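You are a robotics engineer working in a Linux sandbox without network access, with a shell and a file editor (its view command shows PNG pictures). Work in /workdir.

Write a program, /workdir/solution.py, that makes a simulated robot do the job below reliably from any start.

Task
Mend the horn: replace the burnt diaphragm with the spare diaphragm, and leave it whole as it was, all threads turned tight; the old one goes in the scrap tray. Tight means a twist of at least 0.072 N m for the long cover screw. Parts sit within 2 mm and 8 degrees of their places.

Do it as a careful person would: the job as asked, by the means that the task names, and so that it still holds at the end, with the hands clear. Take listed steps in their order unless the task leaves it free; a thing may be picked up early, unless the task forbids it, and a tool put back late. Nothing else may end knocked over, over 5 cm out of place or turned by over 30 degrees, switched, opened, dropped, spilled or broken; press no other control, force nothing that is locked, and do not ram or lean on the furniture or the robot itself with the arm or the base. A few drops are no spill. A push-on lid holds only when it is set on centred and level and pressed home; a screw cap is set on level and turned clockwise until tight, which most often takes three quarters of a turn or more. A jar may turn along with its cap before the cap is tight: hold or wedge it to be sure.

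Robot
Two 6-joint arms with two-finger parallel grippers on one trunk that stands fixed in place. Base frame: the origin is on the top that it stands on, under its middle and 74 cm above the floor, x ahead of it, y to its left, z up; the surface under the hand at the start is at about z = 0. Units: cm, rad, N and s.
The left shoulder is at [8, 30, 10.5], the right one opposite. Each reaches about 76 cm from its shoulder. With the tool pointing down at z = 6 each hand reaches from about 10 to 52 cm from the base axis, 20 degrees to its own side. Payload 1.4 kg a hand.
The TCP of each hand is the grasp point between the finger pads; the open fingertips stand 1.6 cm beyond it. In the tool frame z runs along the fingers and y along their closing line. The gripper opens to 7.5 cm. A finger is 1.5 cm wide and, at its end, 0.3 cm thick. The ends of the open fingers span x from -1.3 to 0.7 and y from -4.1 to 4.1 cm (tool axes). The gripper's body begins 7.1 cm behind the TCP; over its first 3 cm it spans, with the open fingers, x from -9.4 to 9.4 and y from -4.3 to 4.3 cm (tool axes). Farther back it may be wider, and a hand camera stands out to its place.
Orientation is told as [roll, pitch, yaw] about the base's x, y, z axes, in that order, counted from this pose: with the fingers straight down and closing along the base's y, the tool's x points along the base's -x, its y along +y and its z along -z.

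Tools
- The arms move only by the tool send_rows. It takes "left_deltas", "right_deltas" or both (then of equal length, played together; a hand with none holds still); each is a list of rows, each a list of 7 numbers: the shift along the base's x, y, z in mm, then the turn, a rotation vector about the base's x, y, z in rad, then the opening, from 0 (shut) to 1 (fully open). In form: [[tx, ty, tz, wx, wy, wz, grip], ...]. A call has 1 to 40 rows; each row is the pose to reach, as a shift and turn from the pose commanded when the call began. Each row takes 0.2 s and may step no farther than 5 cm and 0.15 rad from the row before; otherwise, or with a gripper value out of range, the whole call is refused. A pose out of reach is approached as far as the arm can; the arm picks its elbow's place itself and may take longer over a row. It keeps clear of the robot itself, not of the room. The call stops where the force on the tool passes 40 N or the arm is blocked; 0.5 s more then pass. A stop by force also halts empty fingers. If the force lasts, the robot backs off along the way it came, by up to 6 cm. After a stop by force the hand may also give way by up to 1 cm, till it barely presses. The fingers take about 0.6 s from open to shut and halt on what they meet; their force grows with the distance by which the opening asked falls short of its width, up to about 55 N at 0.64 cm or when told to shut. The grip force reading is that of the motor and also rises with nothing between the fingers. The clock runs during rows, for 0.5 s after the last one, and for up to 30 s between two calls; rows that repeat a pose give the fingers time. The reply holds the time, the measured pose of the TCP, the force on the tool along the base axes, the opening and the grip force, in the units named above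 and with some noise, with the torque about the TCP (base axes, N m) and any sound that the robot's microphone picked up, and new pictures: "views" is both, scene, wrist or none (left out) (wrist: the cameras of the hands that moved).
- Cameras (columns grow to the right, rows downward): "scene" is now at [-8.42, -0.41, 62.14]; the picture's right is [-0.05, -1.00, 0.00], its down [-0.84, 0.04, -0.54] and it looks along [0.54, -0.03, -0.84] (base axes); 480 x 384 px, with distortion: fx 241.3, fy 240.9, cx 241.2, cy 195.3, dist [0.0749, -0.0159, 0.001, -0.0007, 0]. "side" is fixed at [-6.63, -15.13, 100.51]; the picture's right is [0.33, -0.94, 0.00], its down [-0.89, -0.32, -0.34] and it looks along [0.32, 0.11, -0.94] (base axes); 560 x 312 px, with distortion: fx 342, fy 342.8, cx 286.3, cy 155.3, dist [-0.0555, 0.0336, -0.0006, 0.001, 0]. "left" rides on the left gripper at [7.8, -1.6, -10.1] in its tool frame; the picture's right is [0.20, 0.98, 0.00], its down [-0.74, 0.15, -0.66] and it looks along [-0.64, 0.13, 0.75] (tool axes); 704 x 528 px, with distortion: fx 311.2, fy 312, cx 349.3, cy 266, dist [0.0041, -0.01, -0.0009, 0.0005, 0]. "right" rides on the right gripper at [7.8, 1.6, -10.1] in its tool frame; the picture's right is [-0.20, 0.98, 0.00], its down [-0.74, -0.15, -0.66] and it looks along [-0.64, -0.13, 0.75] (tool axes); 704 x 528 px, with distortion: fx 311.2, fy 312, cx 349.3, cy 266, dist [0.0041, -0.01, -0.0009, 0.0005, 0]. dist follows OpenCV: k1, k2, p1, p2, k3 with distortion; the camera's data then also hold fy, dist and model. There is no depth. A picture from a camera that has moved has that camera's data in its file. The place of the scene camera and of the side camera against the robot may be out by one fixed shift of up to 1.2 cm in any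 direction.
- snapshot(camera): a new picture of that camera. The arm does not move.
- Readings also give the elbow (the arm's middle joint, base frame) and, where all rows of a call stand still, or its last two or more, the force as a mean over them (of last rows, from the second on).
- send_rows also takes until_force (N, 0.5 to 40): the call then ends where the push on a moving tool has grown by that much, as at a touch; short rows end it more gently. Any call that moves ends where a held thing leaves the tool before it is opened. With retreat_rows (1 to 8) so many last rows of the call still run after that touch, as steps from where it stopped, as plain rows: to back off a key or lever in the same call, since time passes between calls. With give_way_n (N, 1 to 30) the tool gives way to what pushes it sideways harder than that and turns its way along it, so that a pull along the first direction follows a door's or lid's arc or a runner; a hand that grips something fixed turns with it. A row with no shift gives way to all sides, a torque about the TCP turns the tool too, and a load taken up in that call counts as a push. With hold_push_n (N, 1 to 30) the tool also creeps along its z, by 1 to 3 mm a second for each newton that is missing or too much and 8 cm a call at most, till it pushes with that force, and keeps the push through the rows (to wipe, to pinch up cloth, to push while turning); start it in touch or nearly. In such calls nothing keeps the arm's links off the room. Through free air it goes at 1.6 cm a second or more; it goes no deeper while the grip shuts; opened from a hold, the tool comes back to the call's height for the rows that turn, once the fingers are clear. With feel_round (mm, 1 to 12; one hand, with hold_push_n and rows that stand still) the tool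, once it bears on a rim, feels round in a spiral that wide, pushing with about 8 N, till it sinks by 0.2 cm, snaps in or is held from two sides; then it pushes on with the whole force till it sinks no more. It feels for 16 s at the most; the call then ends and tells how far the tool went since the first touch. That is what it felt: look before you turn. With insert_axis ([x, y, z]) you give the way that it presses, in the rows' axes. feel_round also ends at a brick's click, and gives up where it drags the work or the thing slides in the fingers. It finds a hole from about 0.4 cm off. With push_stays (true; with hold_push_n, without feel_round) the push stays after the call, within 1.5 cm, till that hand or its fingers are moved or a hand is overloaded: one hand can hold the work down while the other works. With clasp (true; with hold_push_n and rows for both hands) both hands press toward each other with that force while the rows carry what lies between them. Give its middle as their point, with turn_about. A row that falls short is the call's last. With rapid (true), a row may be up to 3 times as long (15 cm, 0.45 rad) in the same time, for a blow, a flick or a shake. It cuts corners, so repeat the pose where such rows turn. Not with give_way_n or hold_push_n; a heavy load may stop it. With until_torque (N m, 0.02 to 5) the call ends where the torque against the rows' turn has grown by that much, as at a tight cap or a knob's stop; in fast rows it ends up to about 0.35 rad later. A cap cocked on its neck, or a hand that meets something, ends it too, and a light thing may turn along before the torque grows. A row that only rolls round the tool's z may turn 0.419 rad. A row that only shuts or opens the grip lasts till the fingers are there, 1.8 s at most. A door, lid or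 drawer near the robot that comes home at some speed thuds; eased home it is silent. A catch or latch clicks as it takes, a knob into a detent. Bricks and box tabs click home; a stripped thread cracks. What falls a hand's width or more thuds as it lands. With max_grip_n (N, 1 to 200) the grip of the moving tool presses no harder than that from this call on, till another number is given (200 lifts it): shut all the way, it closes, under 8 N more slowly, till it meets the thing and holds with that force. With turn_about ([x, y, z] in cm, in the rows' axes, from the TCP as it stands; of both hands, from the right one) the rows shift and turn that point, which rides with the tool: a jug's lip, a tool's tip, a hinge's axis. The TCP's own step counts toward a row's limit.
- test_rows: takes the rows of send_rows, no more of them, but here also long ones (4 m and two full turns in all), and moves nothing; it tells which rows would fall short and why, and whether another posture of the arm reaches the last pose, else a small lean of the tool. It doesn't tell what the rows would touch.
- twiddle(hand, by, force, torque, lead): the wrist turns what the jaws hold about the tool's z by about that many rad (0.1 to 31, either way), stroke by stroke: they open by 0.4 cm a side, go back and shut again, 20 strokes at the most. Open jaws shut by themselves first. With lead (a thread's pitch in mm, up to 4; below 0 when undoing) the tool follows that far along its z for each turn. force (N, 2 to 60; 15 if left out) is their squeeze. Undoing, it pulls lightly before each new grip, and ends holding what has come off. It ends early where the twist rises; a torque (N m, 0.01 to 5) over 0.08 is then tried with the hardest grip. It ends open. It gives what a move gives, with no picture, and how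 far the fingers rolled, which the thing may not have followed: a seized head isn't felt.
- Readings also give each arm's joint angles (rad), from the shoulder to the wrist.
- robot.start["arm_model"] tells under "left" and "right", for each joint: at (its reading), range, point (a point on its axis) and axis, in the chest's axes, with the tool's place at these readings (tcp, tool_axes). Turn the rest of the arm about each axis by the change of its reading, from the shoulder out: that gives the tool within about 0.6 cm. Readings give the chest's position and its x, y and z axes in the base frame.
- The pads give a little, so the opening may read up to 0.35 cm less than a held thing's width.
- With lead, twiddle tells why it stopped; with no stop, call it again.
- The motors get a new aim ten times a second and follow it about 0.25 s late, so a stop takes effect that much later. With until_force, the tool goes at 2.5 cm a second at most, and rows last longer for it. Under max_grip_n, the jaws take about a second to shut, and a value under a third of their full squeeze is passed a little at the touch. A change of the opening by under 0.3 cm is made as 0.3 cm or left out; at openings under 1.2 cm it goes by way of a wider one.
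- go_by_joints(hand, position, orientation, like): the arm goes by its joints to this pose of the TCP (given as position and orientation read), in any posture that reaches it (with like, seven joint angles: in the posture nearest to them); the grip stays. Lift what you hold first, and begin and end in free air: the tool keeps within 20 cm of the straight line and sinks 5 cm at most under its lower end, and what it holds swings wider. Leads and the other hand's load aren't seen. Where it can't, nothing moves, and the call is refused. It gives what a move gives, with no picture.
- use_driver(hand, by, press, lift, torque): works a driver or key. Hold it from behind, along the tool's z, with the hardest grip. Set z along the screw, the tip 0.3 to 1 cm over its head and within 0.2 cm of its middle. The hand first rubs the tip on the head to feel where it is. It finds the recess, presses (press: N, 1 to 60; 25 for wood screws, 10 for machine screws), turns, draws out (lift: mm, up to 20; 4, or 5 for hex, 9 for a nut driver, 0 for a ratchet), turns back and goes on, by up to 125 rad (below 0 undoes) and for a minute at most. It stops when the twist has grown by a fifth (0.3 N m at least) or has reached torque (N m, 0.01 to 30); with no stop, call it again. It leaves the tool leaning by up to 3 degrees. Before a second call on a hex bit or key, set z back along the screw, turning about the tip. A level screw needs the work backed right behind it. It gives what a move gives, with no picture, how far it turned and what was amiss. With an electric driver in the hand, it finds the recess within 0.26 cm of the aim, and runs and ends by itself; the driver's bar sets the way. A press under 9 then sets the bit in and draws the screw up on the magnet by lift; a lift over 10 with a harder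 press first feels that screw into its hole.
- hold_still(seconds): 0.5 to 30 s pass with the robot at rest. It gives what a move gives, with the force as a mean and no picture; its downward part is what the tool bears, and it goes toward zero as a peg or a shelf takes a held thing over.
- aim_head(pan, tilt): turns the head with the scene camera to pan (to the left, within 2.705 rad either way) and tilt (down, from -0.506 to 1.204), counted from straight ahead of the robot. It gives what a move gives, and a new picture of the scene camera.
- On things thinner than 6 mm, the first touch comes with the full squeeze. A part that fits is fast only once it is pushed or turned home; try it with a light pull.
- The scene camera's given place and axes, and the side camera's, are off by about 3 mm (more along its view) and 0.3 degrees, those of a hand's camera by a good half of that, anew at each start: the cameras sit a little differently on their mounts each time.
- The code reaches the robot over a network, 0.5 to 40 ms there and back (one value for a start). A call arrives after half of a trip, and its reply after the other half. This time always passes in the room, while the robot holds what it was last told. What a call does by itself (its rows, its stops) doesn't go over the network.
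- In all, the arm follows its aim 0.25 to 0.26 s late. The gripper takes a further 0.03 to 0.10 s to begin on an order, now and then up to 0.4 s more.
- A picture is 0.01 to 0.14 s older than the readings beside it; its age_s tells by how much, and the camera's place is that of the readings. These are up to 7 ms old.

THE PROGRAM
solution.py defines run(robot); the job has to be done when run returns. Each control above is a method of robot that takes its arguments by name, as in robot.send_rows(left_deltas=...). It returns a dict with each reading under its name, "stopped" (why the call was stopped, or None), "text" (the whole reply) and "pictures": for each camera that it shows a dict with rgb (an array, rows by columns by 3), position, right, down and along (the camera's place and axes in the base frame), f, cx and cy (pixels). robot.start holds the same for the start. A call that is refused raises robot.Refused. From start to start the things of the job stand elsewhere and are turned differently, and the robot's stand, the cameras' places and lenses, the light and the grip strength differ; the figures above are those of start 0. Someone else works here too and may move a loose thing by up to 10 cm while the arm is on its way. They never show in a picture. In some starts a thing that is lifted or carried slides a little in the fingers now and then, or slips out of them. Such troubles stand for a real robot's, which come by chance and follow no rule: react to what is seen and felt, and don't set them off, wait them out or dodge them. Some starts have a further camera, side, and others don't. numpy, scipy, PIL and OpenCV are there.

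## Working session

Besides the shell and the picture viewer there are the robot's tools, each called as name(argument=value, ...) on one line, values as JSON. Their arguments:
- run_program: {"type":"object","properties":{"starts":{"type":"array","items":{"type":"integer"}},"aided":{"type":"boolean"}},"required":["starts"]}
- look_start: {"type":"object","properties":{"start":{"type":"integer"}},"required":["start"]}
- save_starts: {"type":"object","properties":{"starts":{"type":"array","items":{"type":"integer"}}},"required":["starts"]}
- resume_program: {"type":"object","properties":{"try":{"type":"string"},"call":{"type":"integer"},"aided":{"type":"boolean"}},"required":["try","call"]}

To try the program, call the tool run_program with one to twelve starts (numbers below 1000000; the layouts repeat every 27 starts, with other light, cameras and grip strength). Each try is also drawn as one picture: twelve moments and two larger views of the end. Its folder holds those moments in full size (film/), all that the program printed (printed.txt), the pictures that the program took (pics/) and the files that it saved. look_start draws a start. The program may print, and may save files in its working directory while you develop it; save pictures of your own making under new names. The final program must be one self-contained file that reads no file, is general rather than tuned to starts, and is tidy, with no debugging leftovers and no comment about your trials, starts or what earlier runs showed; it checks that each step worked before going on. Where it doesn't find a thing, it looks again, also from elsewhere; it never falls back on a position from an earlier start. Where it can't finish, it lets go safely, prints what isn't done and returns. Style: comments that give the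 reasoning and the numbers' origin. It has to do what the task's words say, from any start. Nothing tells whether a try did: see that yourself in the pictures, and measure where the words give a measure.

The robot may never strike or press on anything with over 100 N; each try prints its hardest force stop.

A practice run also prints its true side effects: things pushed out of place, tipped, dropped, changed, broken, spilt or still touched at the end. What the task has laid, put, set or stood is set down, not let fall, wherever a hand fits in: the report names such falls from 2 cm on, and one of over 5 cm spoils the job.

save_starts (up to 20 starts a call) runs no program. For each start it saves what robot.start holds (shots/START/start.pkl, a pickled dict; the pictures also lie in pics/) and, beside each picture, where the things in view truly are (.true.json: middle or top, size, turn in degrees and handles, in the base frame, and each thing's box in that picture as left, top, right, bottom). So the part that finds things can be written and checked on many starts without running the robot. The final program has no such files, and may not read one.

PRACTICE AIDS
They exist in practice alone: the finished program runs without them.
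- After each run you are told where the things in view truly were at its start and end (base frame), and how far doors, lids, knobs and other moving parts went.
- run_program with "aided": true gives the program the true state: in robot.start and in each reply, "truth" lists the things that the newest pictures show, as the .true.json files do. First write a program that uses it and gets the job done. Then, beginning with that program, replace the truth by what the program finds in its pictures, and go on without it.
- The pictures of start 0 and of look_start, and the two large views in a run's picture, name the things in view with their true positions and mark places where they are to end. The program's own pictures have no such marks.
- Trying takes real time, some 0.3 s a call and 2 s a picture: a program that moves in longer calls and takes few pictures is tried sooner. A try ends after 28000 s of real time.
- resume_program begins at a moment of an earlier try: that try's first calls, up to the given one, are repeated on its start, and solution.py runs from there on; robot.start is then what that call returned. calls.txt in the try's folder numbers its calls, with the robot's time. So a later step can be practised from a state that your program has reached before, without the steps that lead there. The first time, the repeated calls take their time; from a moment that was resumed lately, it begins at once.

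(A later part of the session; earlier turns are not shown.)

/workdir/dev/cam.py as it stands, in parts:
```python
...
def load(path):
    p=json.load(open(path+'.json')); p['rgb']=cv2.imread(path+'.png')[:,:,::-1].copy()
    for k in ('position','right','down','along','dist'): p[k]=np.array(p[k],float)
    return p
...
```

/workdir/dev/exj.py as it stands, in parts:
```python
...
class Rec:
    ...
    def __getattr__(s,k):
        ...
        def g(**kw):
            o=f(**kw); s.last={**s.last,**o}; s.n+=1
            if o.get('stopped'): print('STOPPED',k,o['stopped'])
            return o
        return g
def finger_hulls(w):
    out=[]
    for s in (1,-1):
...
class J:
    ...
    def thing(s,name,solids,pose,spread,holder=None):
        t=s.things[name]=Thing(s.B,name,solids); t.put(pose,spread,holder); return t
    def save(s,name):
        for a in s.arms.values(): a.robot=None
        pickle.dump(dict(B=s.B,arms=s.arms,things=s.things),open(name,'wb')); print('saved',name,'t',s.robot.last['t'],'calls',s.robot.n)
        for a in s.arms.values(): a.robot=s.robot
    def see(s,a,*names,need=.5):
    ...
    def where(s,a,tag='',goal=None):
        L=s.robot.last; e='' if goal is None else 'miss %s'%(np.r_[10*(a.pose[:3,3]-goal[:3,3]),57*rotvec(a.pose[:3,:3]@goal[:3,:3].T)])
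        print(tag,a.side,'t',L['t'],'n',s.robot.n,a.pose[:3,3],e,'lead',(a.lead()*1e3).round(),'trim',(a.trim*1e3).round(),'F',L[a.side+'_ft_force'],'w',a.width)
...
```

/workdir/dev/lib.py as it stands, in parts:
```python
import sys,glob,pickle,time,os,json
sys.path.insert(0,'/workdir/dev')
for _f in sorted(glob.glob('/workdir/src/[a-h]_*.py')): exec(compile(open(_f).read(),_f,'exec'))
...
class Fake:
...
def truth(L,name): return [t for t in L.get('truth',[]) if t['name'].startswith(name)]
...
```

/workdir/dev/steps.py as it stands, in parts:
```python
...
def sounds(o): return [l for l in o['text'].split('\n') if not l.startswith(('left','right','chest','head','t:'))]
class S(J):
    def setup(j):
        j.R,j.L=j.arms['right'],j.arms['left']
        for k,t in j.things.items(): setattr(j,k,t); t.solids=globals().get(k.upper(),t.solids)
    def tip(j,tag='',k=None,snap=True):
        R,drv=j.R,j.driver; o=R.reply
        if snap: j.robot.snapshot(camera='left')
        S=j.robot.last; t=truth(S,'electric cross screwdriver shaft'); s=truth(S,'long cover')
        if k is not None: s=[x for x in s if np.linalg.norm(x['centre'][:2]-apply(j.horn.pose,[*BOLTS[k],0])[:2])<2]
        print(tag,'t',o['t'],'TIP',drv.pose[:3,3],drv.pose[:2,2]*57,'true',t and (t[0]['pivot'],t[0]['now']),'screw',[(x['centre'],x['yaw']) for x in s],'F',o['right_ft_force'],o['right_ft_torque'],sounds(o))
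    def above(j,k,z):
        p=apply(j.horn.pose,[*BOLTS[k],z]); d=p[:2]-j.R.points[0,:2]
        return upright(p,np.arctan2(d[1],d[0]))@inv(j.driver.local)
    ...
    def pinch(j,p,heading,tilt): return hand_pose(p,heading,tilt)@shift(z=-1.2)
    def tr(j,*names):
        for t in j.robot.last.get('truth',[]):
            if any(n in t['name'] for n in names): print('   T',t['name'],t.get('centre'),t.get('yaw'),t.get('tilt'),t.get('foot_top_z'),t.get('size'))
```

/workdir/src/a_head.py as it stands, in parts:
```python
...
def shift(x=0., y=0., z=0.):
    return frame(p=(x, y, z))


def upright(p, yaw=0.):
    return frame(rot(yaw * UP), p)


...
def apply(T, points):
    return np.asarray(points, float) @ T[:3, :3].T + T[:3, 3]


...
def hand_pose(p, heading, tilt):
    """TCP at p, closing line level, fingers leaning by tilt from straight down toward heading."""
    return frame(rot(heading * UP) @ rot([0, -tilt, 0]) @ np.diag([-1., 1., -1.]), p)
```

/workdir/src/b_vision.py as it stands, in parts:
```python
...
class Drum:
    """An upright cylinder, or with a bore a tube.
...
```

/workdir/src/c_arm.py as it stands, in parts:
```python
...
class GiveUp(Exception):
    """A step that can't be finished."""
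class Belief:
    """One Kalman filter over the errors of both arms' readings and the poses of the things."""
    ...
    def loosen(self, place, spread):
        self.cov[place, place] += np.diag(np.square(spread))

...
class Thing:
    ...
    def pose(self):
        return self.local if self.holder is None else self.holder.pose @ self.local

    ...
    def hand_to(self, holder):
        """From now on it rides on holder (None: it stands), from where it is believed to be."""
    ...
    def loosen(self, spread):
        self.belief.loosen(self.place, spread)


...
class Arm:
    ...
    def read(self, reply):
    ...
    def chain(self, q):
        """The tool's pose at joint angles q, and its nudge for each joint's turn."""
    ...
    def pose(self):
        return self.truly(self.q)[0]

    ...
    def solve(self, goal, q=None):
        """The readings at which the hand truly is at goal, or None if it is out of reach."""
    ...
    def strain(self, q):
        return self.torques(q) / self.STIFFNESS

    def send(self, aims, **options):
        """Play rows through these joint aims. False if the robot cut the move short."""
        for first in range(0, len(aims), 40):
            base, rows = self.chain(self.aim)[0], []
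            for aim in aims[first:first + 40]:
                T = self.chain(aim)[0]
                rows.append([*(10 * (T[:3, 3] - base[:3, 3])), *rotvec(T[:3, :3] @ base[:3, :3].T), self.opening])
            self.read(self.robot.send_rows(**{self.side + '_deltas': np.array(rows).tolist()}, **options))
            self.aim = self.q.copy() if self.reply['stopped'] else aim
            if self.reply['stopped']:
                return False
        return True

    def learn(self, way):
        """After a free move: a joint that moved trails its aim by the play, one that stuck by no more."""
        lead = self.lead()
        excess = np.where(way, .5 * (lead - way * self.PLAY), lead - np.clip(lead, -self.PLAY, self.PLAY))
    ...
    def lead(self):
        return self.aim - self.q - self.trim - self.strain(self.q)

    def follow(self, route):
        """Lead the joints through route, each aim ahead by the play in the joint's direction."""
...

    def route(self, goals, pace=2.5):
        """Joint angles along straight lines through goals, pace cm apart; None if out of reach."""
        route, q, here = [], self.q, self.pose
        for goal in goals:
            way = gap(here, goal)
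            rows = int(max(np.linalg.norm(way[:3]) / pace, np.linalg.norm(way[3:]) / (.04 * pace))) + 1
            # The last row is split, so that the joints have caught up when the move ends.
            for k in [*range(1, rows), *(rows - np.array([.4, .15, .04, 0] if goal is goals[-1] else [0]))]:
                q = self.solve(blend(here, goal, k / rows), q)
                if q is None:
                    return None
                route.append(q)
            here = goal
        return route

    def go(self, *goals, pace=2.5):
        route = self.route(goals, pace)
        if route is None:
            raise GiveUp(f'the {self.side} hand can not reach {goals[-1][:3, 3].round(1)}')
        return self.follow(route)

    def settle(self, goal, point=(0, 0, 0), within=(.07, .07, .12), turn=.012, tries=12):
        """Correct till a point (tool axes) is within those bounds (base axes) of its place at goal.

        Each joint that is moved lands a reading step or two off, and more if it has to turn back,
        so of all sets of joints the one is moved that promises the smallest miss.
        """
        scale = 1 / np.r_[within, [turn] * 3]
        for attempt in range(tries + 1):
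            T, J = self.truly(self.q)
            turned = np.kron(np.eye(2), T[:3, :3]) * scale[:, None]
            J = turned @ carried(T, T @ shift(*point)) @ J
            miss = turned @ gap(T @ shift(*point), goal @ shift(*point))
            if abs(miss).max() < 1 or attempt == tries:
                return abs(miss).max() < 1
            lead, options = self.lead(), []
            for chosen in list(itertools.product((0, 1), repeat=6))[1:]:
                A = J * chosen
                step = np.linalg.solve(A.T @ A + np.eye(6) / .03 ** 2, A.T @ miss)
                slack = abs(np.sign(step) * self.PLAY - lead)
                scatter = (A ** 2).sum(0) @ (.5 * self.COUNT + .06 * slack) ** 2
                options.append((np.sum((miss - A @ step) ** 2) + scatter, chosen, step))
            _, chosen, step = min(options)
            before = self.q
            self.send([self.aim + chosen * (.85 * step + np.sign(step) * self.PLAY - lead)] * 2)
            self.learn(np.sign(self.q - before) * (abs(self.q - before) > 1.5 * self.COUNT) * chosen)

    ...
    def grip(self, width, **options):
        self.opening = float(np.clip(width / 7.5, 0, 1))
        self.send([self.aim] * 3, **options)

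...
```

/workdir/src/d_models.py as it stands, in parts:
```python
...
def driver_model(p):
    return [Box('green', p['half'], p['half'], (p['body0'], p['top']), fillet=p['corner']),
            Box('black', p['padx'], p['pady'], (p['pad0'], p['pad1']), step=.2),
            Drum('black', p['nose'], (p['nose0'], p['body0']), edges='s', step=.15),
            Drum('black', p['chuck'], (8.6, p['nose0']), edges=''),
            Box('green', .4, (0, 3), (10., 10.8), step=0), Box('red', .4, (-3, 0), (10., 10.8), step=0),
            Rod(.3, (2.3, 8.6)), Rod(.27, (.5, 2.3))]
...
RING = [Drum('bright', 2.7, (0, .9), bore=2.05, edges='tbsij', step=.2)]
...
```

View /workdir/v/a.png

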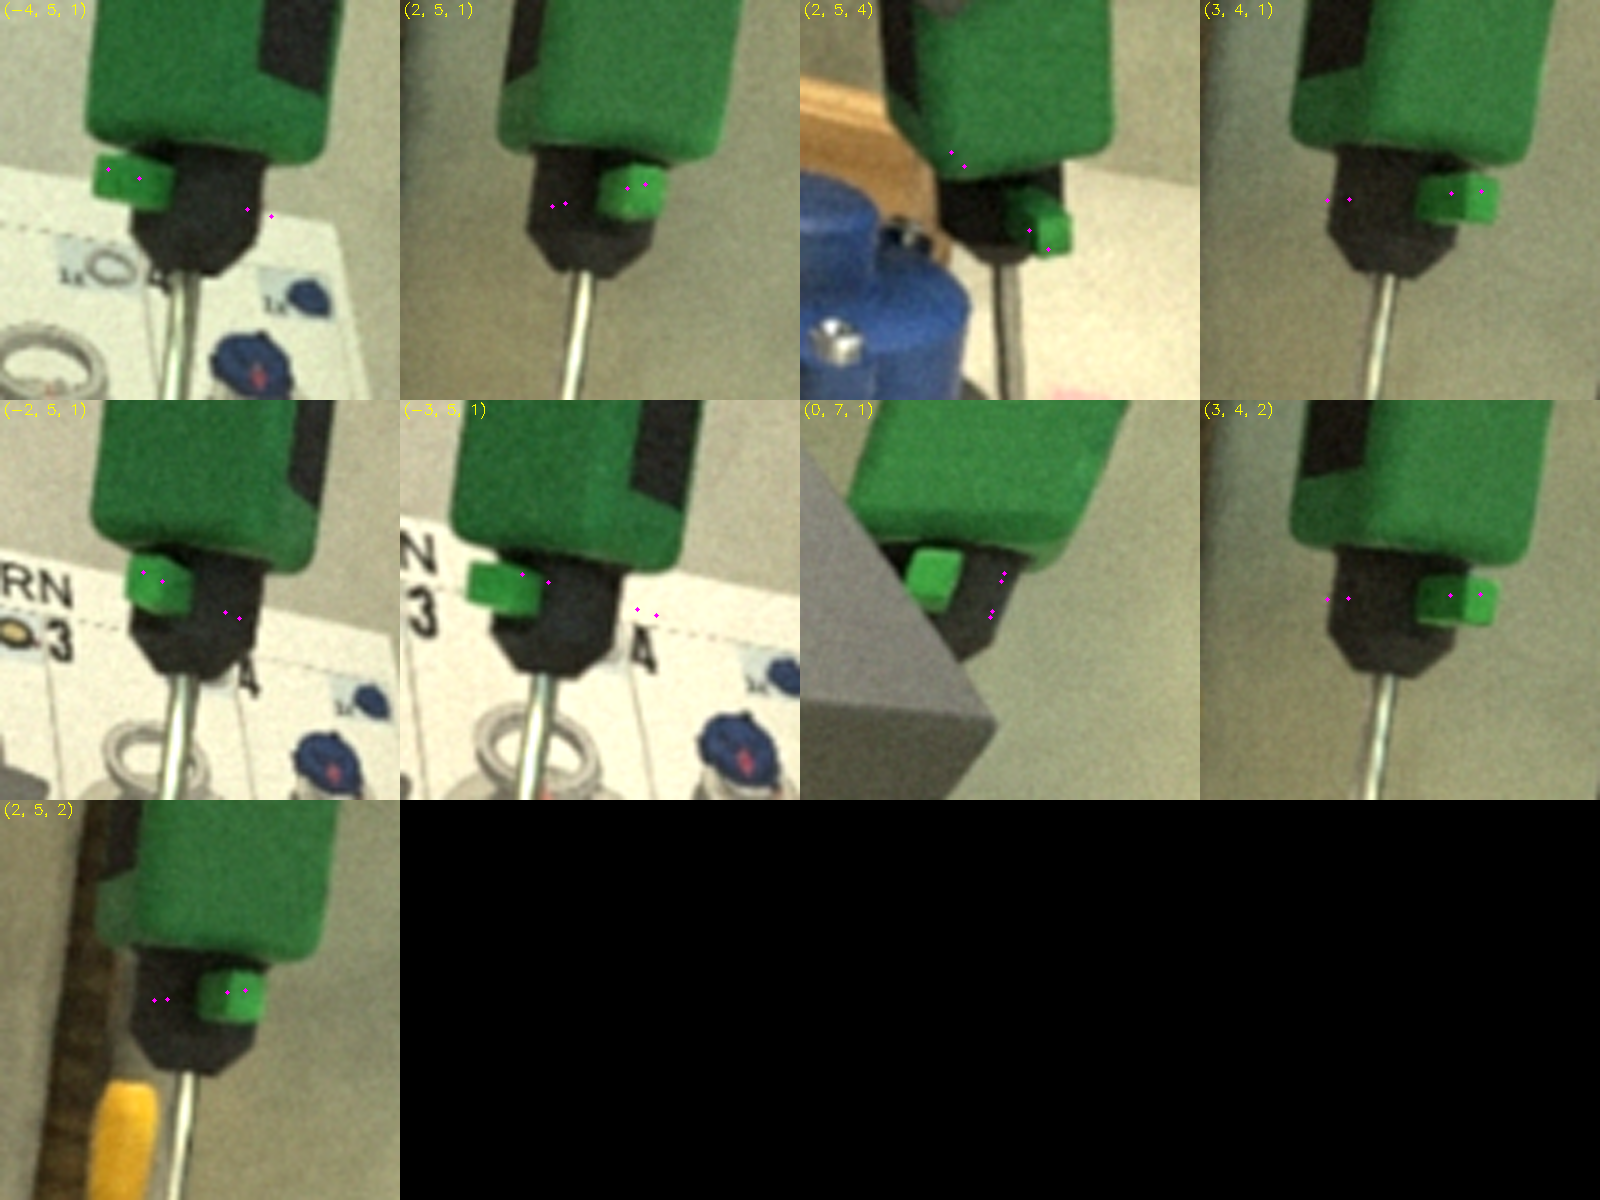

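```bash
cd /workdir; python3 - <<'E'
s=open('src/d_models.py').read()
a=s.index("RING = ")
s=s[:a]+'''RING = [Drum('bright', 2.8, (-.03, .87), bore=2.08, edges='tbsij', step=.2)]
DIAPHRAGM = [Drum('black', 2.8, (0, 1.17), step=.2), Drum('black', 2., (1.17, 1.55), edges='t', step=.2),
             Box('red', .42, (-3.48, -2.6), (.1, .95), step=.12), Box('bright', .42, (2.6, 3.48), (.1, .95), step=.12)]
BURNT = SPARE = DIAPHRAGM
'''
s=s.replace("Box('green', .4, (0, 3), (10., 10.8), step=0), Box('red', .4, (-3, 0), (10., 10.8), step=0)","Box('green', .4, (0, 3), (9.75, 10.75), step=0), Box('red', .4, (-3, 0), (9.75, 10.75), step=0)")
open('src/d_models.py','w').write(s)
E
cat > solution.py <<'E'
import sys; sys.path.insert(0,'/workdir/dev')
from steps import *
def run(robot):
    j=S(robot,'/workdir/runs/017_start0/s7.pkl'); j.setup(); R,L=j.R,j.L; horn,cover,drv=j.horn,j.cover,j.driver
    L.trim*=0; R.trim*=0; P=(0,0,1.2)
    def bar():
        j.robot.snapshot(camera='right'); print('   bar',[(t['now'],t['centre']) for t in truth(j.robot.last,'way bar')],'F',j.robot.last['left_ft_force'],j.robot.last['right_ft_force'],sounds(L.reply))
    R.go(upright([26,-14,15],.45)@inv(drv.local)); j.where(R,'R'); j.see(R,'driver'); bar()
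    L.go(shift(z=8)@L.pose)
    def G(y,z=10.15,tilt=1.3): return drv.pose@hand_pose([0,y,z],-np.pi/2,tilt)@shift(z=-1.9)
    L.go(G(12)); j.see(L,'driver'); L.grip(0,max_grip_n=20)
    L.go(G(5)); j.see(L,'driver'); j.where(L,'L',G(5))
    print(L.settle(G(4),(0,0,1.9),within=(.15,.15,.15),turn=.04)); j.see(L,'driver'); j.where(L,'L',G(4)); bar()
    D=drv.pose.copy(); Gs=[G(y) for y in (3.2,2.6,2,1.4,.8,0.2)]
    for g in Gs:
        L.go(g,pace=.5); R.read(L.reply); print('tip in drv',apply(inv(drv.pose)@L.pose,[0,0,1.9]),'drv moved',gap(D,drv.pose@shift(z=0))*[1,1,1,57,57,57]); bar()
        if truth(j.robot.last,'way bar')[0]['now']>.4: break
    L.go(shift(*(D[:3,1]*8))@L.pose); R.read(L.reply); bar(); j.see(R,'driver'); L.grip(7.5); j.see(L,'driver')
    L.trim*=0
    R.go(upright([25,-33,14],-.15)@inv(drv.local)); j.where(R,'R')
    H=horn.pose[:3,3]
    burnt=j.thing('burnt',DIAPHRAGM,horn.pose@shift(z=7.8),[.1,.1,.01,.002,.002,.03],horn)
    ring=j.thing('ring',RING,horn.pose@shift(z=9.),[.1,.1,.01,.002,.002,.001],horn)
    def pick(t,z,h,tilt,force,names):
        G=lambda:j.pinch(t.pose[:3,3]+[0,0,z],h,tilt)
        L.go(L.above(G(),6,P)); j.see(L,*names); L.go(L.above(G(),2,P)); j.see(L,*names)
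        g=G(); print(L.settle(L.above(g,2,P),P,within=(.1,.1,.4),turn=.02)); print('short',L.dip(apply(g,P)[2]-apply(L.pose,P)[2],P)); j.where(L,'at',g); j.see(L,*names)
        L.grip(0,max_grip_n=force); j.where(L,'gripped'); t.hand_to(L); t.loosen([.1,.1,.05,.02,.02,.03]); j.tr(t.name,'horn')
        print('short',L.dip(1.5,P)); j.where(L,'up'); j.see(L,*names); j.tr(t.name,'horn')
        L.go(shift(z=3)@L.pose); j.see(L,t.name); j.tr(t.name)
    def put(t,D,op):
        g=lambda:D@inv(t.local)
        L.go(shift(z=13)@g(),L.above(g(),1.5,P)); j.see(L,t.name); j.tr(t.name)
        print('short',L.dip(D[2,3]-t.pose[2,3]-.4,P)); j.where(L,'down',g()); j.see(L,t.name); j.tr(t.name)
        L.grip(op); t.hand_to(None); L.dip(2,P); j.see(L,t.name); j.tr(t.name); L.go(shift(z=4)@L.pose); j.see(L,t.name); L.grip(7.5); L.go(shift(z=7)@L.pose); j.see(L,t.name)
    pick(ring,1.15,-1.1,.6,15,['horn','ring'])
    put(ring,upright(H+[-2,14.5,0],.5),7.5)
    pick(burnt,1.45,-1.2,.6,15,['horn','burnt'])
    put(burnt,upright(H+[1,28,.4],.8),7)
    for az,r,z,t in ((-1.5,3,11.5,.6),(-1.,0,12,.45),(-.6,0,10.5,.5),(-.15,2,12,.6)):
        L.go(hand_pose(H+[-r*np.cos(az),-r*np.sin(az),z],az,t)); j.see(L,'horn')
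    s=np.array([18.2,-11.6,0]); spare=j.thing('spare',DIAPHRAGM,upright(s,np.radians(173+90)),[.3,.3,.01,.002,.002,.03])
    L.go(shift(z=5)@L.pose,hand_pose(s+[0,0,15],-1.2,.3))
    for az,r,z,t in ((-2.2,1,7,.3),(-1.7,1,4,.6),(-1.2,0,4,.1),(-1.,0,3,.6),(-.5,1,5,.3)):
        L.go(hand_pose(s+[-r*np.cos(az),-r*np.sin(az),z],az,t)); j.see(L,'spare')
    j.save('s9.pkl')
E
```

```text
(no output)
```

resume_program(try="017_start0", call=217, aided=true)

```text
start 0: the program crashed; ended at 188 s after 2 calls; force stops 0; side effects: hn drivers power is still touched; picture: runs/019_start0/film.png
truly, at the start (base frame, cm): spare diaphragm middle [18.2, -11.6, 0.8], turned 173.0 degrees; blue driver cover middle [38.2, -10.0, 9.8], turned -90.0 degrees; scrap top [38.8, 18.0, 0.4], turned -90.0 degrees; way bar (green end pushed in: it drives in; red: o middle [43.6, -42.7, 10.8], slid to -0.5 (shut -0.5, open 0.5); electric cross screwdriver middle [43.6, -43.1, 15.9], turned -13.0 degrees; electric cross screwdriver shaft middle [43.5, -43.2, 5.5], turned to 0.1 degrees (shut 0.0, open 360.0); scrap tray middle [38.8, 18.0, 1.5], turned -90.0 degrees; pink packing pad middle [28.3, -28.0, 0.4], turned -90.0 degrees; tool block middle [47.6, -44.2, 3.5], turned -13.0 degrees; cross screwdriver middle [51.6, -45.1, 10.1], turned -13.0 degrees; spirit bottle middle [23.3, -38.0, 4.1], turned -91.0 degrees; speaker horn middle [37.8, -10.0, 4.2], turned -90.0 degrees; leaflet middle [58.5, -14.1, 13.3], turned -89.0 degrees; screw block middle [26.8, 6.0, 1.3], turned -90.0 degrees
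truly, at the end (base frame, cm): spare diaphragm middle [18.2, -11.6, 0.8], turned 173.0 degrees; clamping ring middle [37.8, -9.9, 9.5], turned -90.0 degrees; blue driver cover middle [26.8, 18.9, 2.0], turned -44.0 degrees; burnt diaphragm middle [37.8, -9.9, 8.6], turned -90.0 degrees; scrap top [38.8, 18.0, 0.4], turned -90.0 degrees; electric cross screwdriver middle [26.8, -18.6, 30.1], turned 20.0 degrees; way bar (green end pushed in: it drives in; red: o middle [26.6, -18.1, 25.0], slid to -0.5 (shut -0.5, open 0.5); speaker horn middle [37.8, -10.0, 4.2], turned -90.0 degrees; electric cross screwdriver shaft middle [26.7, -18.6, 19.7], turned to 12652.0 degrees (shut 0.0, open 360.0); screw block middle [26.8, 6.0, 1.3], turned -90.0 degrees; leaflet middle [58.5, -14.1, 13.3], turned -89.0 degrees; pink packing pad middle [28.3, -28.0, 0.4], turned -90.0 degrees; scrap tray middle [38.8, 18.0, 1.5], turned -90.0 degrees; spirit bottle middle [23.3, -38.0, 4.1], turned -91.0 degrees; tool block middle [47.5, -44.2, 3.5], turned -13.0 degrees; cross screwdriver middle [51.5, -45.1, 10.1], turned -13.0 degrees
truly, parts that move: way bar (green end pushed in: it drives in; red: o slides from -5 (shut) to 5 (open) mm: -5 at the start, -5 to -5 on the way, -5 at the end; electric cross screwdriver shaft turns from 0 (shut) to 360 (open) degrees: 0.1 at the start, 0.1 to 12652 on the way, 12652 at the end
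R right t 187.7 n 1 [ 27.56 -18.04  31.39]  lead [187.  58. -35. -21.  64.  58.] trim [  4.  13. -12.  -7.   5.   5.] F [0.2, -2.0, -5.4] w 4.16
Traceback (most recent call last):
  File "solution.py", line 8, in run
    R.go(upright([26,-14,15],.45)@inv(drv.local)); j.where(R,'R'); j.see(R,'driver'); bar()
                                                                   ~~~~~^^^^^^^^^^^^
  File "/workdir/dev/exj.py", line 40, in see
    v=a.view(); Fs=[]; o=[b for b in s.arms.values() if b is not a][0]
  File "/workdir/src/c_arm.py", line 305, in view
    self.read(self.robot.snapshot(camera=self.side))
    ~~~~~~~~~^^^^^^^^^^^^^^^^^^^^^^^^^^^^^^^^^^^^^^^
  File "/workdir/src/c_arm.py", line 124, in read
    q = np.array(reply[self.side + '_joint angles'])[self.joints]
                 ~~~~~^^^^^^^^^^^^^^^^^^^^^^^^^^^^^
KeyError: 'right_joint angles'
```

```bash
cd /workdir; python3 - <<'E'
s=open('src/c_arm.py').read()
s=s.replace("        self.read(self.robot.snapshot(camera=self.side))\n","        self.send([self.aim], views='wrist')\n")
open('src/c_arm.py','w').write(s)
E
cat > /tmp/t.py <<'E'
import sys; sys.path.insert(0,'/workdir/dev')
from steps import *
def run(robot):
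    j=S(robot,'/workdir/runs/017_start0/s7.pkl'); j.setup(); R,L=j.R,j.L; horn,cover,drv=j.horn,j.cover,j.driver
    L.trim*=0; R.trim*=0; P=(0,0,1.2)
    R.go(upright([26,-14,15],.45)@inv(drv.local)); j.where(R,'R'); print(R.reply['text'])
    L.go(shift(y=12,z=5)@L.pose); R.read(L.reply); j.where(R,'R'); print(sounds(L.reply))
    j.see(R,'driver'); j.where(R,'R'); print(R.reply['text'])
E
cp solution.py /tmp/e19.py; cp /tmp/t.py solution.py
```

```text
(no output)
```

resume_program(try="017_start0", call=217, aided=true)

```text
start 0: the program ran to its end; ended at 191 s after 3 calls; force stops 0; side effects: hn drivers power is still touched; picture: runs/020_start0/film.png
truly, at the start (base frame, cm): spare diaphragm middle [18.2, -11.6, 0.8], turned 173.0 degrees; blue driver cover middle [38.2, -10.0, 9.8], turned -90.0 degrees; scrap top [38.8, 18.0, 0.4], turned -90.0 degrees; way bar (green end pushed in: it drives in; red: o middle [43.6, -42.7, 10.8], slid to -0.5 (shut -0.5, open 0.5); electric cross screwdriver middle [43.6, -43.1, 15.9], turned -13.0 degrees; electric cross screwdriver shaft middle [43.5, -43.2, 5.5], turned to 0.1 degrees (shut 0.0, open 360.0); scrap tray middle [38.8, 18.0, 1.5], turned -90.0 degrees; pink packing pad middle [28.3, -28.0, 0.4], turned -90.0 degrees; tool block middle [47.6, -44.2, 3.5], turned -13.0 degrees; cross screwdriver middle [51.6, -45.1, 10.1], turned -13.0 degrees; spirit bottle middle [23.3, -38.0, 4.1], turned -91.0 degrees; speaker horn middle [37.8, -10.0, 4.2], turned -90.0 degrees; leaflet middle [58.5, -14.1, 13.3], turned -89.0 degrees; screw block middle [26.8, 6.0, 1.3], turned -90.0 degrees
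truly, at the end (base frame, cm): spare diaphragm middle [18.2, -11.6, 0.8], turned 173.0 degrees; clamping ring middle [37.8, -9.9, 9.5], turned -90.0 degrees; blue driver cover middle [26.8, 18.9, 2.0], turned -44.0 degrees; burnt diaphragm middle [37.8, -9.9, 8.6], turned -90.0 degrees; scrap top [38.8, 18.0, 0.4], turned -90.0 degrees; electric cross screwdriver middle [26.8, -18.6, 30.1], turned 20.0 degrees; way bar (green end pushed in: it drives in; red: o middle [26.6, -18.1, 25.0], slid to -0.5 (shut -0.5, open 0.5); electric cross screwdriver shaft middle [26.7, -18.6, 19.7], turned to 12652.0 degrees (shut 0.0, open 360.0); speaker horn middle [37.8, -10.0, 4.2], turned -90.0 degrees; screw block middle [26.8, 6.0, 1.3], turned -90.0 degrees; scrap tray middle [38.8, 18.0, 1.5], turned -90.0 degrees; leaflet middle [58.5, -14.1, 13.3], turned -89.0 degrees; pink packing pad middle [28.3, -28.0, 0.4], turned -90.0 degrees; spirit bottle middle [23.3, -38.0, 4.1], turned -91.0 degrees; cross screwdriver middle [51.5, -45.1, 10.1], turned -13.0 degrees; tool block middle [47.5, -44.2, 3.5], turned -13.0 degrees
truly, parts that move: way bar (green end pushed in: it drives in; red: o slides from -5 (shut) to 5 (open) mm: -5 at the start, -5 to -5 on the way, -5 at the end; electric cross screwdriver shaft turns from 0 (shut) to 360 (open) degrees: 0.1 at the start, 0.1 to 12652 on the way, 12652 at the end
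R right t 187.7 n 1 [ 27.56 -18.04  31.39]  lead [187.  58. -35. -21.  64.  58.] trim [  4.  13. -12.  -7.   5.   5.] F [0.2, -2.0, -5.4] w 4.16
t: 187.7
left_position: [35.64, -10.47, 14.02]
left_orientation: [-0.093, -0.625, -0.044]
left_ft_force: [-1.4, 4.7, -0.9]
left_ft_torque: [-0.01, 0.03, -0.03]
left_gripper_width: 7.51
left_finger_force: 0.0
left_joint angles: [1.023, 0.613, 0.0, 1.016, 1.051, 2.018, 0.843]
left_elbow: [14.99, 15.28, 32.13]
right_position: [27.61, -17.59, 32.09]
right_orientation: [0.07, -0.829, 0.29]
right_ft_force: [0.2, -2.0, -5.4]
right_ft_torque: [0.0, 0.03, 0.07]
right_gripper_width: 4.16
right_finger_force: 54.6
right_joint angles: [0.585, -0.41, 0.0, 1.489, 1.241, 1.717, 0.199]
right_elbow: [-1.1, -34.7, 34.7]
right hand out of reach, approached as far as the arm can: row 8 (row 8: the arm would meet the other arm; short by 2.4 cm and 0.052 rad)
right joints allow a turn about the tool's z of: [0.0, -0.524]
chest position: [0.0, 0.01, 10.5]
chest axes: [[1.0, 0.0, 0.0], [0.0, 1.0, 0.0], [0.0, 0.0, 1.0]]
head pan, tilt: [-0.054, 1.002]
R right t 190.1 n 2 [ 27.56 -18.04  31.39]  lead [187.  58. -35. -21.  64.  58.] trim [  4.  13. -12.  -7.   5.   5.] F [0.8, -1.4, -5.1] w 4.16
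[]
 see 0 right driver share 0.95 n 110 step [ 0.01 -0.13  0.15  0.04  0.03  0.03] sd [0.5  0.27 0.24 0.14 0.21 0.23]
R right t 190.8 n 3 [ 27.56 -18.04  31.39]  lead [187.  58. -35. -22.  64.  58.] trim [  4.  13. -12.  -7.   5.   5.] F [-0.3, -1.9, -6.5] w 4.16
t: 190.8
left_position: [35.76, 1.58, 18.65]
left_orientation: [-0.082, -0.625, -0.049]
left_ft_force: [1.8, -2.9, 1.9]
left_mean force: [1.67, -3.02, 1.23]
left_ft_torque: [-0.04, -0.03, 0.02]
left_gripper_width: 7.51
left_finger_force: 0.2
left_joint angles: [0.845, 0.201, 0.0, 1.422, 0.995, 1.939, 0.67]
left_elbow: [10.79, 24.59, 36.38]
right_position: [27.61, -17.59, 32.1]
right_orientation: [0.07, -0.829, 0.29]
right_ft_force: [-0.3, -1.9, -6.5]
right_mean force: [-0.19, -1.47, -5.05]
right_ft_torque: [0.02, 0.03, 0.05]
right_gripper_width: 4.16
right_finger_force: 54.9
right_joint angles: [0.585, -0.41, 0.0, 1.489, 1.241, 1.717, 0.199]
right_elbow: [-1.1, -34.7, 34.7]
right joints allow a turn about the tool's z of: [1.92, -2.443]
chest position: [0.0, 0.01, 10.5]
chest axes: [[1.0, 0.0, 0.0], [0.0, 1.0, 0.0], [0.0, 0.0, 1.0]]
head pan, tilt: [-0.054, 1.002]
```

```bash
cd /workdir; python3 - <<'E'
s=open('src/c_arm.py').read()
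s=s.replace('''            if self.reply['stopped']:
                return False
        return True
''','''            if self.reply['stopped']:
                return False
            if 'out of reach' in self.reply['text'] and abs(self.lead()).max() > .03:
                self.aim = self.q + self.trim + self.strain(self.q)
                return False
        return True
''')
open('src/c_arm.py','w').write(s)
s=open('dev/exj.py').read()
s=s.replace("            if o.get('stopped'): print('STOPPED',k,o['stopped'])\n","            if o.get('stopped'): print('STOPPED',k,o['stopped'])\n            for l in o['text'].split('\\n'):\n                if 'out of reach' in l: print('SHORT',l)\n")
open('dev/exj.py','w').write(s)
s=open('/tmp/e19.py').read()
s=s.replace("    R.go(upright([26,-14,15],.45)@inv(drv.local)); j.where(R,'R'); j.see(R,'driver'); bar()\n    L.go(shift(z=8)@L.pose)\n","    L.go(shift(z=8)@L.pose,hand_pose([22,8,24],-1.1,1.2))\n    R.go(upright([26,-14,15],.45)@inv(drv.local)); j.where(R,'R'); j.see(R,'driver'); bar()\n")
open('solution.py','w').write(s)
E
```

```text
(no output)
```

resume_program(try="017_start0", call=217, aided=true)

```text
start 0: the program crashed; ended at 186 s after 0 calls; force stops 0; side effects: hn drivers power is still touched; picture: runs/021_start0/film.png
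truly, at the start (base frame, cm): spare diaphragm middle [18.2, -11.6, 0.8], turned 173.0 degrees; blue driver cover middle [38.2, -10.0, 9.8], turned -90.0 degrees; scrap top [38.8, 18.0, 0.4], turned -90.0 degrees; way bar (green end pushed in: it drives in; red: o middle [43.6, -42.7, 10.8], slid to -0.5 (shut -0.5, open 0.5); electric cross screwdriver middle [43.6, -43.1, 15.9], turned -13.0 degrees; electric cross screwdriver shaft middle [43.5, -43.2, 5.5], turned to 0.1 degrees (shut 0.0, open 360.0); scrap tray middle [38.8, 18.0, 1.5], turned -90.0 degrees; pink packing pad middle [28.3, -28.0, 0.4], turned -90.0 degrees; tool block middle [47.6, -44.2, 3.5], turned -13.0 degrees; cross screwdriver middle [51.6, -45.1, 10.1], turned -13.0 degrees; spirit bottle middle [23.3, -38.0, 4.1], turned -91.0 degrees; speaker horn middle [37.8, -10.0, 4.2], turned -90.0 degrees; leaflet middle [58.5, -14.1, 13.3], turned -89.0 degrees; screw block middle [26.8, 6.0, 1.3], turned -90.0 degrees
truly, at the end (base frame, cm): spare diaphragm middle [18.2, -11.6, 0.8], turned 173.0 degrees; clamping ring middle [37.8, -9.9, 9.5], turned -90.0 degrees; blue driver cover middle [26.8, 18.9, 2.0], turned -44.0 degrees; burnt diaphragm middle [37.8, -9.9, 8.6], turned -90.0 degrees; scrap top [38.8, 18.0, 0.4], turned -90.0 degrees; electric cross screwdriver middle [28.9, -33.9, 29.8], turned 0.0 degrees; way bar (green end pushed in: it drives in; red: o middle [28.9, -33.3, 24.7], slid to -0.5 (shut -0.5, open 0.5); speaker horn middle [37.8, -10.0, 4.2], turned -90.0 degrees; electric cross screwdriver shaft middle [28.9, -33.8, 19.4], turned to 12652.0 degrees (shut 0.0, open 360.0); screw block middle [26.8, 6.0, 1.3], turned -90.0 degrees; leaflet middle [58.5,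 -14.1, 13.3], turned -89.0 degrees; pink packing pad middle [28.3, -28.0, 0.4], turned -90.0 degrees; spirit bottle middle [23.3, -38.0, 4.1], turned -91.0 degrees; cross screwdriver middle [51.5, -45.1, 10.1], turned -13.0 degrees; scrap tray middle [38.8, 18.0, 1.5], turned -90.0 degrees; tool block middle [47.5, -44.2, 3.5], turned -13.0 degrees
truly, parts that move: way bar (green end pushed in: it drives in; red: o slides from -5 (shut) to 5 (open) mm: -5 at the start, -5 to -5 on the way, -5 at the end; electric cross screwdriver shaft turns from 0 (shut) to 360 (open) degrees: 0.1 at the start, 0.1 to 12652 on the way, 12652 at the end
Traceback (most recent call last):
  File "solution.py", line 8, in run
    L.go(shift(z=8)@L.pose,hand_pose([22,8,24],-1.1,1.2))
    ~~~~^^^^^^^^^^^^^^^^^^^^^^^^^^^^^^^^^^^^^^^^^^^^^^^^^
  File "/workdir/src/c_arm.py", line 245, in go
    raise GiveUp(f'the {self.side} hand can not reach {goals[-1][:3, 3].round(1)}')
lib.GiveUp: the left hand can not reach [22.  8. 24.]
```

```bash
cd /workdir; cat > dev/t18.py <<'E'
from exj import *
st=pickle.load(open('shots/0/start.pkl','rb')); B=Belief(); A=Arm(Fake(st),B,'right')
def ok(r,z,h,t):
    G=hand_pose(A.points[0]*[1,1,0]+[r,0,z],h,t)
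    return A.solve(G) is not None
for z in (1,10,17,24,28,32):
    print('z',z)
    for t in (-.3,0,.3,.6,.785,1.,1.3,1.57):
        row=[]
        for h in (0,.6,1.1,1.6):
            rs=[r for r in range(4,72,2) if ok(r,z,h,t)]
            row.append('%2d-%2d'%(rs[0],rs[-1]) if rs else '  -  ')
        print('   tilt %.2f'%t,*row)
E
time python3 dev/t18.py
```

```text
z 1
   tilt -0.30  4-36  4-38  4-44  4-50
   tilt 0.00  4-46  4-46  4-48  4-50
   tilt 0.30  4-54  4-52  4-52  4-50
   tilt 0.60 10-60  8-60  8-54 18-48
   tilt 0.79 14-66 10-62 12-56 30-46
   tilt 1.00 28-70 14-66 18-58   -  
   tilt 1.30 34-70 18-70 28-62   -  
   tilt 1.57 54-70 50-70 44-66   -  
z 10
   tilt -0.30  8-24  8-26  8-34 10-44
   tilt 0.00  6-40  6-40  8-42 10-44
   tilt 0.30  6-50  6-50  8-46 12-42
   tilt 0.60  6-58 10-56 12-52 18-40
   tilt 0.79  8-62 12-60 14-54 30-34
   tilt 1.00 16-68 14-64 18-56   -  
   tilt 1.30 22-70 18-70 28-60   -  
   tilt 1.57 36-70 30-70 44-66   -  
z 17
   tilt -0.30   -     -     -     -  
   tilt 0.00   -     -     -     -  
   tilt 0.30 10-44 12-42 18-38   -  
   tilt 0.60  8-54 12-52 18-46   -  
   tilt 0.79  6-60 14-56 20-48   -  
   tilt 1.00  8-64 16-62 24-52   -  
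   tilt 1.30 20-70 18-68 28-58   -  
   tilt 1.57 24-70 22-70 44-64   -  
z 24
   tilt -0.30   -     -     -     -  
   tilt 0.00   -     -     -     -  
   tilt 0.30   -     -     -     -  
   tilt 0.60 12-48 18-46   -     -  
   tilt 0.79  8-54 18-50   -     -  
   tilt 1.00  6-60 18-58 32-46   -  
   tilt 1.30 12-68 20-64 34-54   -  
   tilt 1.57 20-70 22-70 44-62   -  
z 28
   tilt -0.30   -     -     -     -  
   tilt 0.00   -     -     -     -  
   tilt 0.30   -     -     -     -  
   tilt 0.60 18-44 26-38   -     -  
   tilt 0.79 12-50 20-46   -     -  
   tilt 1.00  8-58 20-54   -     -  
   tilt 1.30  4-66 20-62 36-50   -  
   tilt 1.57 16-70 22-68 44-60   -  
z 32
   tilt -0.30   -     -     -     -  
   tilt 0.00   -     -     -     -  
   tilt 0.30   -     -     -     -  
   tilt 0.60   -     -     -     -  
   tilt 0.79 16-46 26-40   -     -  
   tilt 1.00 10-54 22-50   -     -  
   tilt 1.30  4-64 20-60   -     -  
   tilt 1.57 10-70 22-66 44-58   -  
real	0m22.124s
user	0m21.947s
sys	0m0.060s
```

```bash
cd /workdir; python3 - <<'E'
s=open('src/c_arm.py').read()
a=s.index("    def route("); b=s.index("    def settle(")
s=s[:a]+'''    def route(self, goals, pace=2.5, q=None):
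        """Joint angles through the poses goals, the hand pace cm apart; None if one is out of reach."""
        route, q = [], self.q if q is None else q
        for goal in goals:
            stop = self.solve(goal, q)
            if stop is None:
                return None
            speeds = np.array([self.chain(at)[1] @ (stop - q) for at in np.linspace(q, stop, 3)])
            rows = int((np.linalg.norm(speeds.reshape(3, 2, 3), axis=2) / [pace, .04 * pace]).max()) + 1
            # The first row is split as it also takes up the play, the last so that the joints catch up.
            steps = [*[.4] * (not route), *range(1, rows), *(rows - np.array([.4, .15, .04] * (goal is goals[-1]))), rows]
            route += [q + (stop - q) * step / rows for step in steps]
            q = stop
        return route

    def go(self, *goals, pace=2.5):
        route = self.route(goals, pace)
        if route is None:
            raise GiveUp(f'the {self.side} hand can not reach {goals[-1][:3, 3].round(1)}')
        return self.follow(route)

'''+s[b:]
open('src/c_arm.py','w').write(s)
s=open('solution.py').read()
s=s.replace("L.go(shift(z=8)@L.pose,hand_pose([22,8,24],-1.1,1.2))","L.go(shift(z=5)@L.pose,hand_pose([22,8,24],-1.1,1.2))")
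open('solution.py','w').write(s)
E
```

```text
(no output)
```

resume_program(try="017_start0", call=217, aided=true)

```text
start 0: the program ran to its end; ended at 351 s after 109 calls; force stops 0; side effects: hn drivers power is still touched; picture: runs/022_start0/film.png
truly, at the start (base frame, cm): spare diaphragm middle [18.2, -11.6, 0.8], turned 173.0 degrees; blue driver cover middle [38.2, -10.0, 9.8], turned -90.0 degrees; scrap top [38.8, 18.0, 0.4], turned -90.0 degrees; way bar (green end pushed in: it drives in; red: o middle [43.6, -42.7, 10.8], slid to -0.5 (shut -0.5, open 0.5); electric cross screwdriver middle [43.6, -43.1, 15.9], turned -13.0 degrees; electric cross screwdriver shaft middle [43.5, -43.2, 5.5], turned to 0.1 degrees (shut 0.0, open 360.0); scrap tray middle [38.8, 18.0, 1.5], turned -90.0 degrees; pink packing pad middle [28.3, -28.0, 0.4], turned -90.0 degrees; tool block middle [47.6, -44.2, 3.5], turned -13.0 degrees; cross screwdriver middle [51.6, -45.1, 10.1], turned -13.0 degrees; spirit bottle middle [23.3, -38.0, 4.1], turned -91.0 degrees; speaker horn middle [37.8, -10.0, 4.2], turned -90.0 degrees; leaflet middle [58.5, -14.1, 13.3], turned -89.0 degrees; screw block middle [26.8, 6.0, 1.3], turned -90.0 degrees
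truly, at the end (base frame, cm): spare diaphragm middle [18.2, -11.6, 0.8], turned 173.0 degrees; clamping ring middle [36.7, 3.7, 1.7], turned -64.0 degrees; blue driver cover middle [26.8, 18.9, 2.0], turned -44.0 degrees; burnt diaphragm middle [36.7, 3.7, 0.8], turned -64.0 degrees; electric cross screwdriver middle [24.9, -32.8, 29.2], turned -9.0 degrees; way bar (green end pushed in: it drives in; red: o middle [25.0, -33.2, 24.2], slid to 0.5 (shut -0.5, open 0.5); electric cross screwdriver shaft middle [25.2, -32.6, 18.8], turned to 12652.0 degrees (shut 0.0, open 360.0); screw block middle [26.8, 6.0, 1.3], turned -90.0 degrees; pink packing pad middle [28.3, -28.0, 0.4], turned -90.0 degrees; speaker horn middle [37.8, -10.0, 4.2], turned -90.0 degrees; spirit bottle middle [23.3, -38.0, 4.1], turned -91.0 degrees; cross screwdriver middle [51.5, -45.1, 10.1], turned -13.0 degrees; tool block middle [47.5, -44.2, 3.5], turned -13.0 degrees; scrap tray middle [38.8, 18.0, 1.5], turned -90.0 degrees; leaflet middle [58.5, -14.1, 13.3], turned -89.0 degrees
truly, parts that move: way bar (green end pushed in: it drives in; red: o slides from -5 (shut) to 5 (open) mm: -5 at the start, -5 to 5 on the way, 5 at the end; electric cross screwdriver shaft turns from 0 (shut) to 360 (open) degrees: 0.1 at the start, 0.1 to 12652 on the way, 12652 at the end
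.06] sd [0.31 0.34 0.5  0.16 0.14 0.15]
 see 19 left burnt share 0.14 n 18 step [ 1.39  2.37 -0.39 -1.11  0.36 -1.22] sd [1.44 1.44 0.59 1.16 1.15 2.42]
   T burnt diaphragm [36.7, 3.7, 0.8] -64.0 0 [0.0, 1.6] [7.0, 5.4, 1.6]
   T speaker horn [37.8, -10.0, 4.2] -90.0 0 [0.0, 8.3] [16.0, 12.0, 8.3]
 see 20 left burnt share 0.22 n 29 step [ 1.09 -1.88  0.92  2.65  0.09  0.12] sd [1.44 1.44 0.59 1.16 1.15 2.42]
   T burnt diaphragm [36.7, 3.7, 0.8] -64.0 0 [0.0, 1.6] [7.0, 5.4, 1.6]
 see 21 left burnt share 0.08 n 11 step [ 1.4   0.08  0.16  0.54 -0.14 -1.8 ] sd [1.44 1.44 0.59 1.16 1.15 2.42]
   T burnt diaphragm [36.7, 3.7, 0.8] -64.0 0 [0.0, 1.6] [7.0, 5.4, 1.6]
short -0.02409907404499015
down left t 301.2 n 80 [37.81 18.55  2.02] miss [-2.97  2.19 -5.2  -0.01  0.82  0.43] lead [-0. 12.  3.  2.  7.  3.] trim [ 1. -2. -4. -2. -2. -3.] F [-1.4, 1.0, 0.0] w 0.0
 see 22 left burnt share 0.06 n 8 step [ 0.03  2.25 -0.55 -1.26 -0.03 -0.14] sd [1.44 1.44 0.59 1.16 1.15 2.42]
   T burnt diaphragm [36.7, 3.7, 0.8] -64.0 0 [0.0, 1.6] [7.0, 5.4, 1.6]
 see 23 left burnt share 0.10 n 15 step [-0.66  2.74 -0.77 -0.84 -0.2  -0.36] sd [1.44 1.44 0.69 1.16 1.15 2.42]
   T burnt diaphragm [36.7, 3.7, 0.8] -64.0 0 [0.0, 1.6] [7.0, 5.4, 1.6]
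 see 24 left burnt share 0.02 n 3 step [ 0.76  0.57  0.01  0.01  0.09 -1.24] sd [1.48 1.61 0.96 1.16 1.16 2.42]
 see 25 left burnt share 0.00 n 0 step [ 0.  0.  0.  0. -0.  0.] sd [1.59 2.01 1.34 1.18 1.16 2.42]
 see 26 left horn share 1.00 n 178 step [-1.2  -0.09 -1.25  0.17  0.09 -0.14] sd [2.55 2.34 3.25 0.41 0.42 0.33]
 see 27 left horn share 0.98 n 123 step [ 1.41  0.79  1.22 -0.04 -0.21  0.24] sd [1.07 1.13 1.33 0.25 0.23 0.26]
 see 28 left horn share 0.99 n 144 step [0.32 0.89 0.55 0.07 0.04 0.06] sd [0.72 0.79 0.79 0.2  0.19 0.23]
 see 29 left horn share 0.99 n 174 step [-0.23  0.75  0.56  0.03  0.05 -0.12] sd [0.8  0.78 0.71 0.2  0.19 0.24]
 see 30 left spare share 0.83 n 130 step [ 1.71 -3.66  0.51 -0.12 -0.01  2.09] sd [3.3  3.35 0.95 0.3  0.31 1.76]
 see 31 left spare share 0.65 n 107 step [ 0.1  -0.02 -0.47 -0.36  0.23 -0.04] sd [1.4  0.82 1.45 0.33 0.36 0.43]
 see 32 left spare share 0.80 n 123 step [-0.47 -1.2  -0.36 -0.25  0.08 -0.09] sd [1.55 0.9  1.54 0.28 0.38 0.43]
 see 33 left spare share 0.42 n 54 step [-0.53  0.15  0.78  0.17  0.03  0.04] sd [1.64 0.78 1.73 0.27 0.4  0.36]
 see 34 left spare share 0.51 n 74 step [-1.87  1.71  0.91  0.09  0.22 -0.26] sd [2.01 0.98 1.84 0.29 0.45 0.39]
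saved s9.pkl t 350.5 calls 109
```

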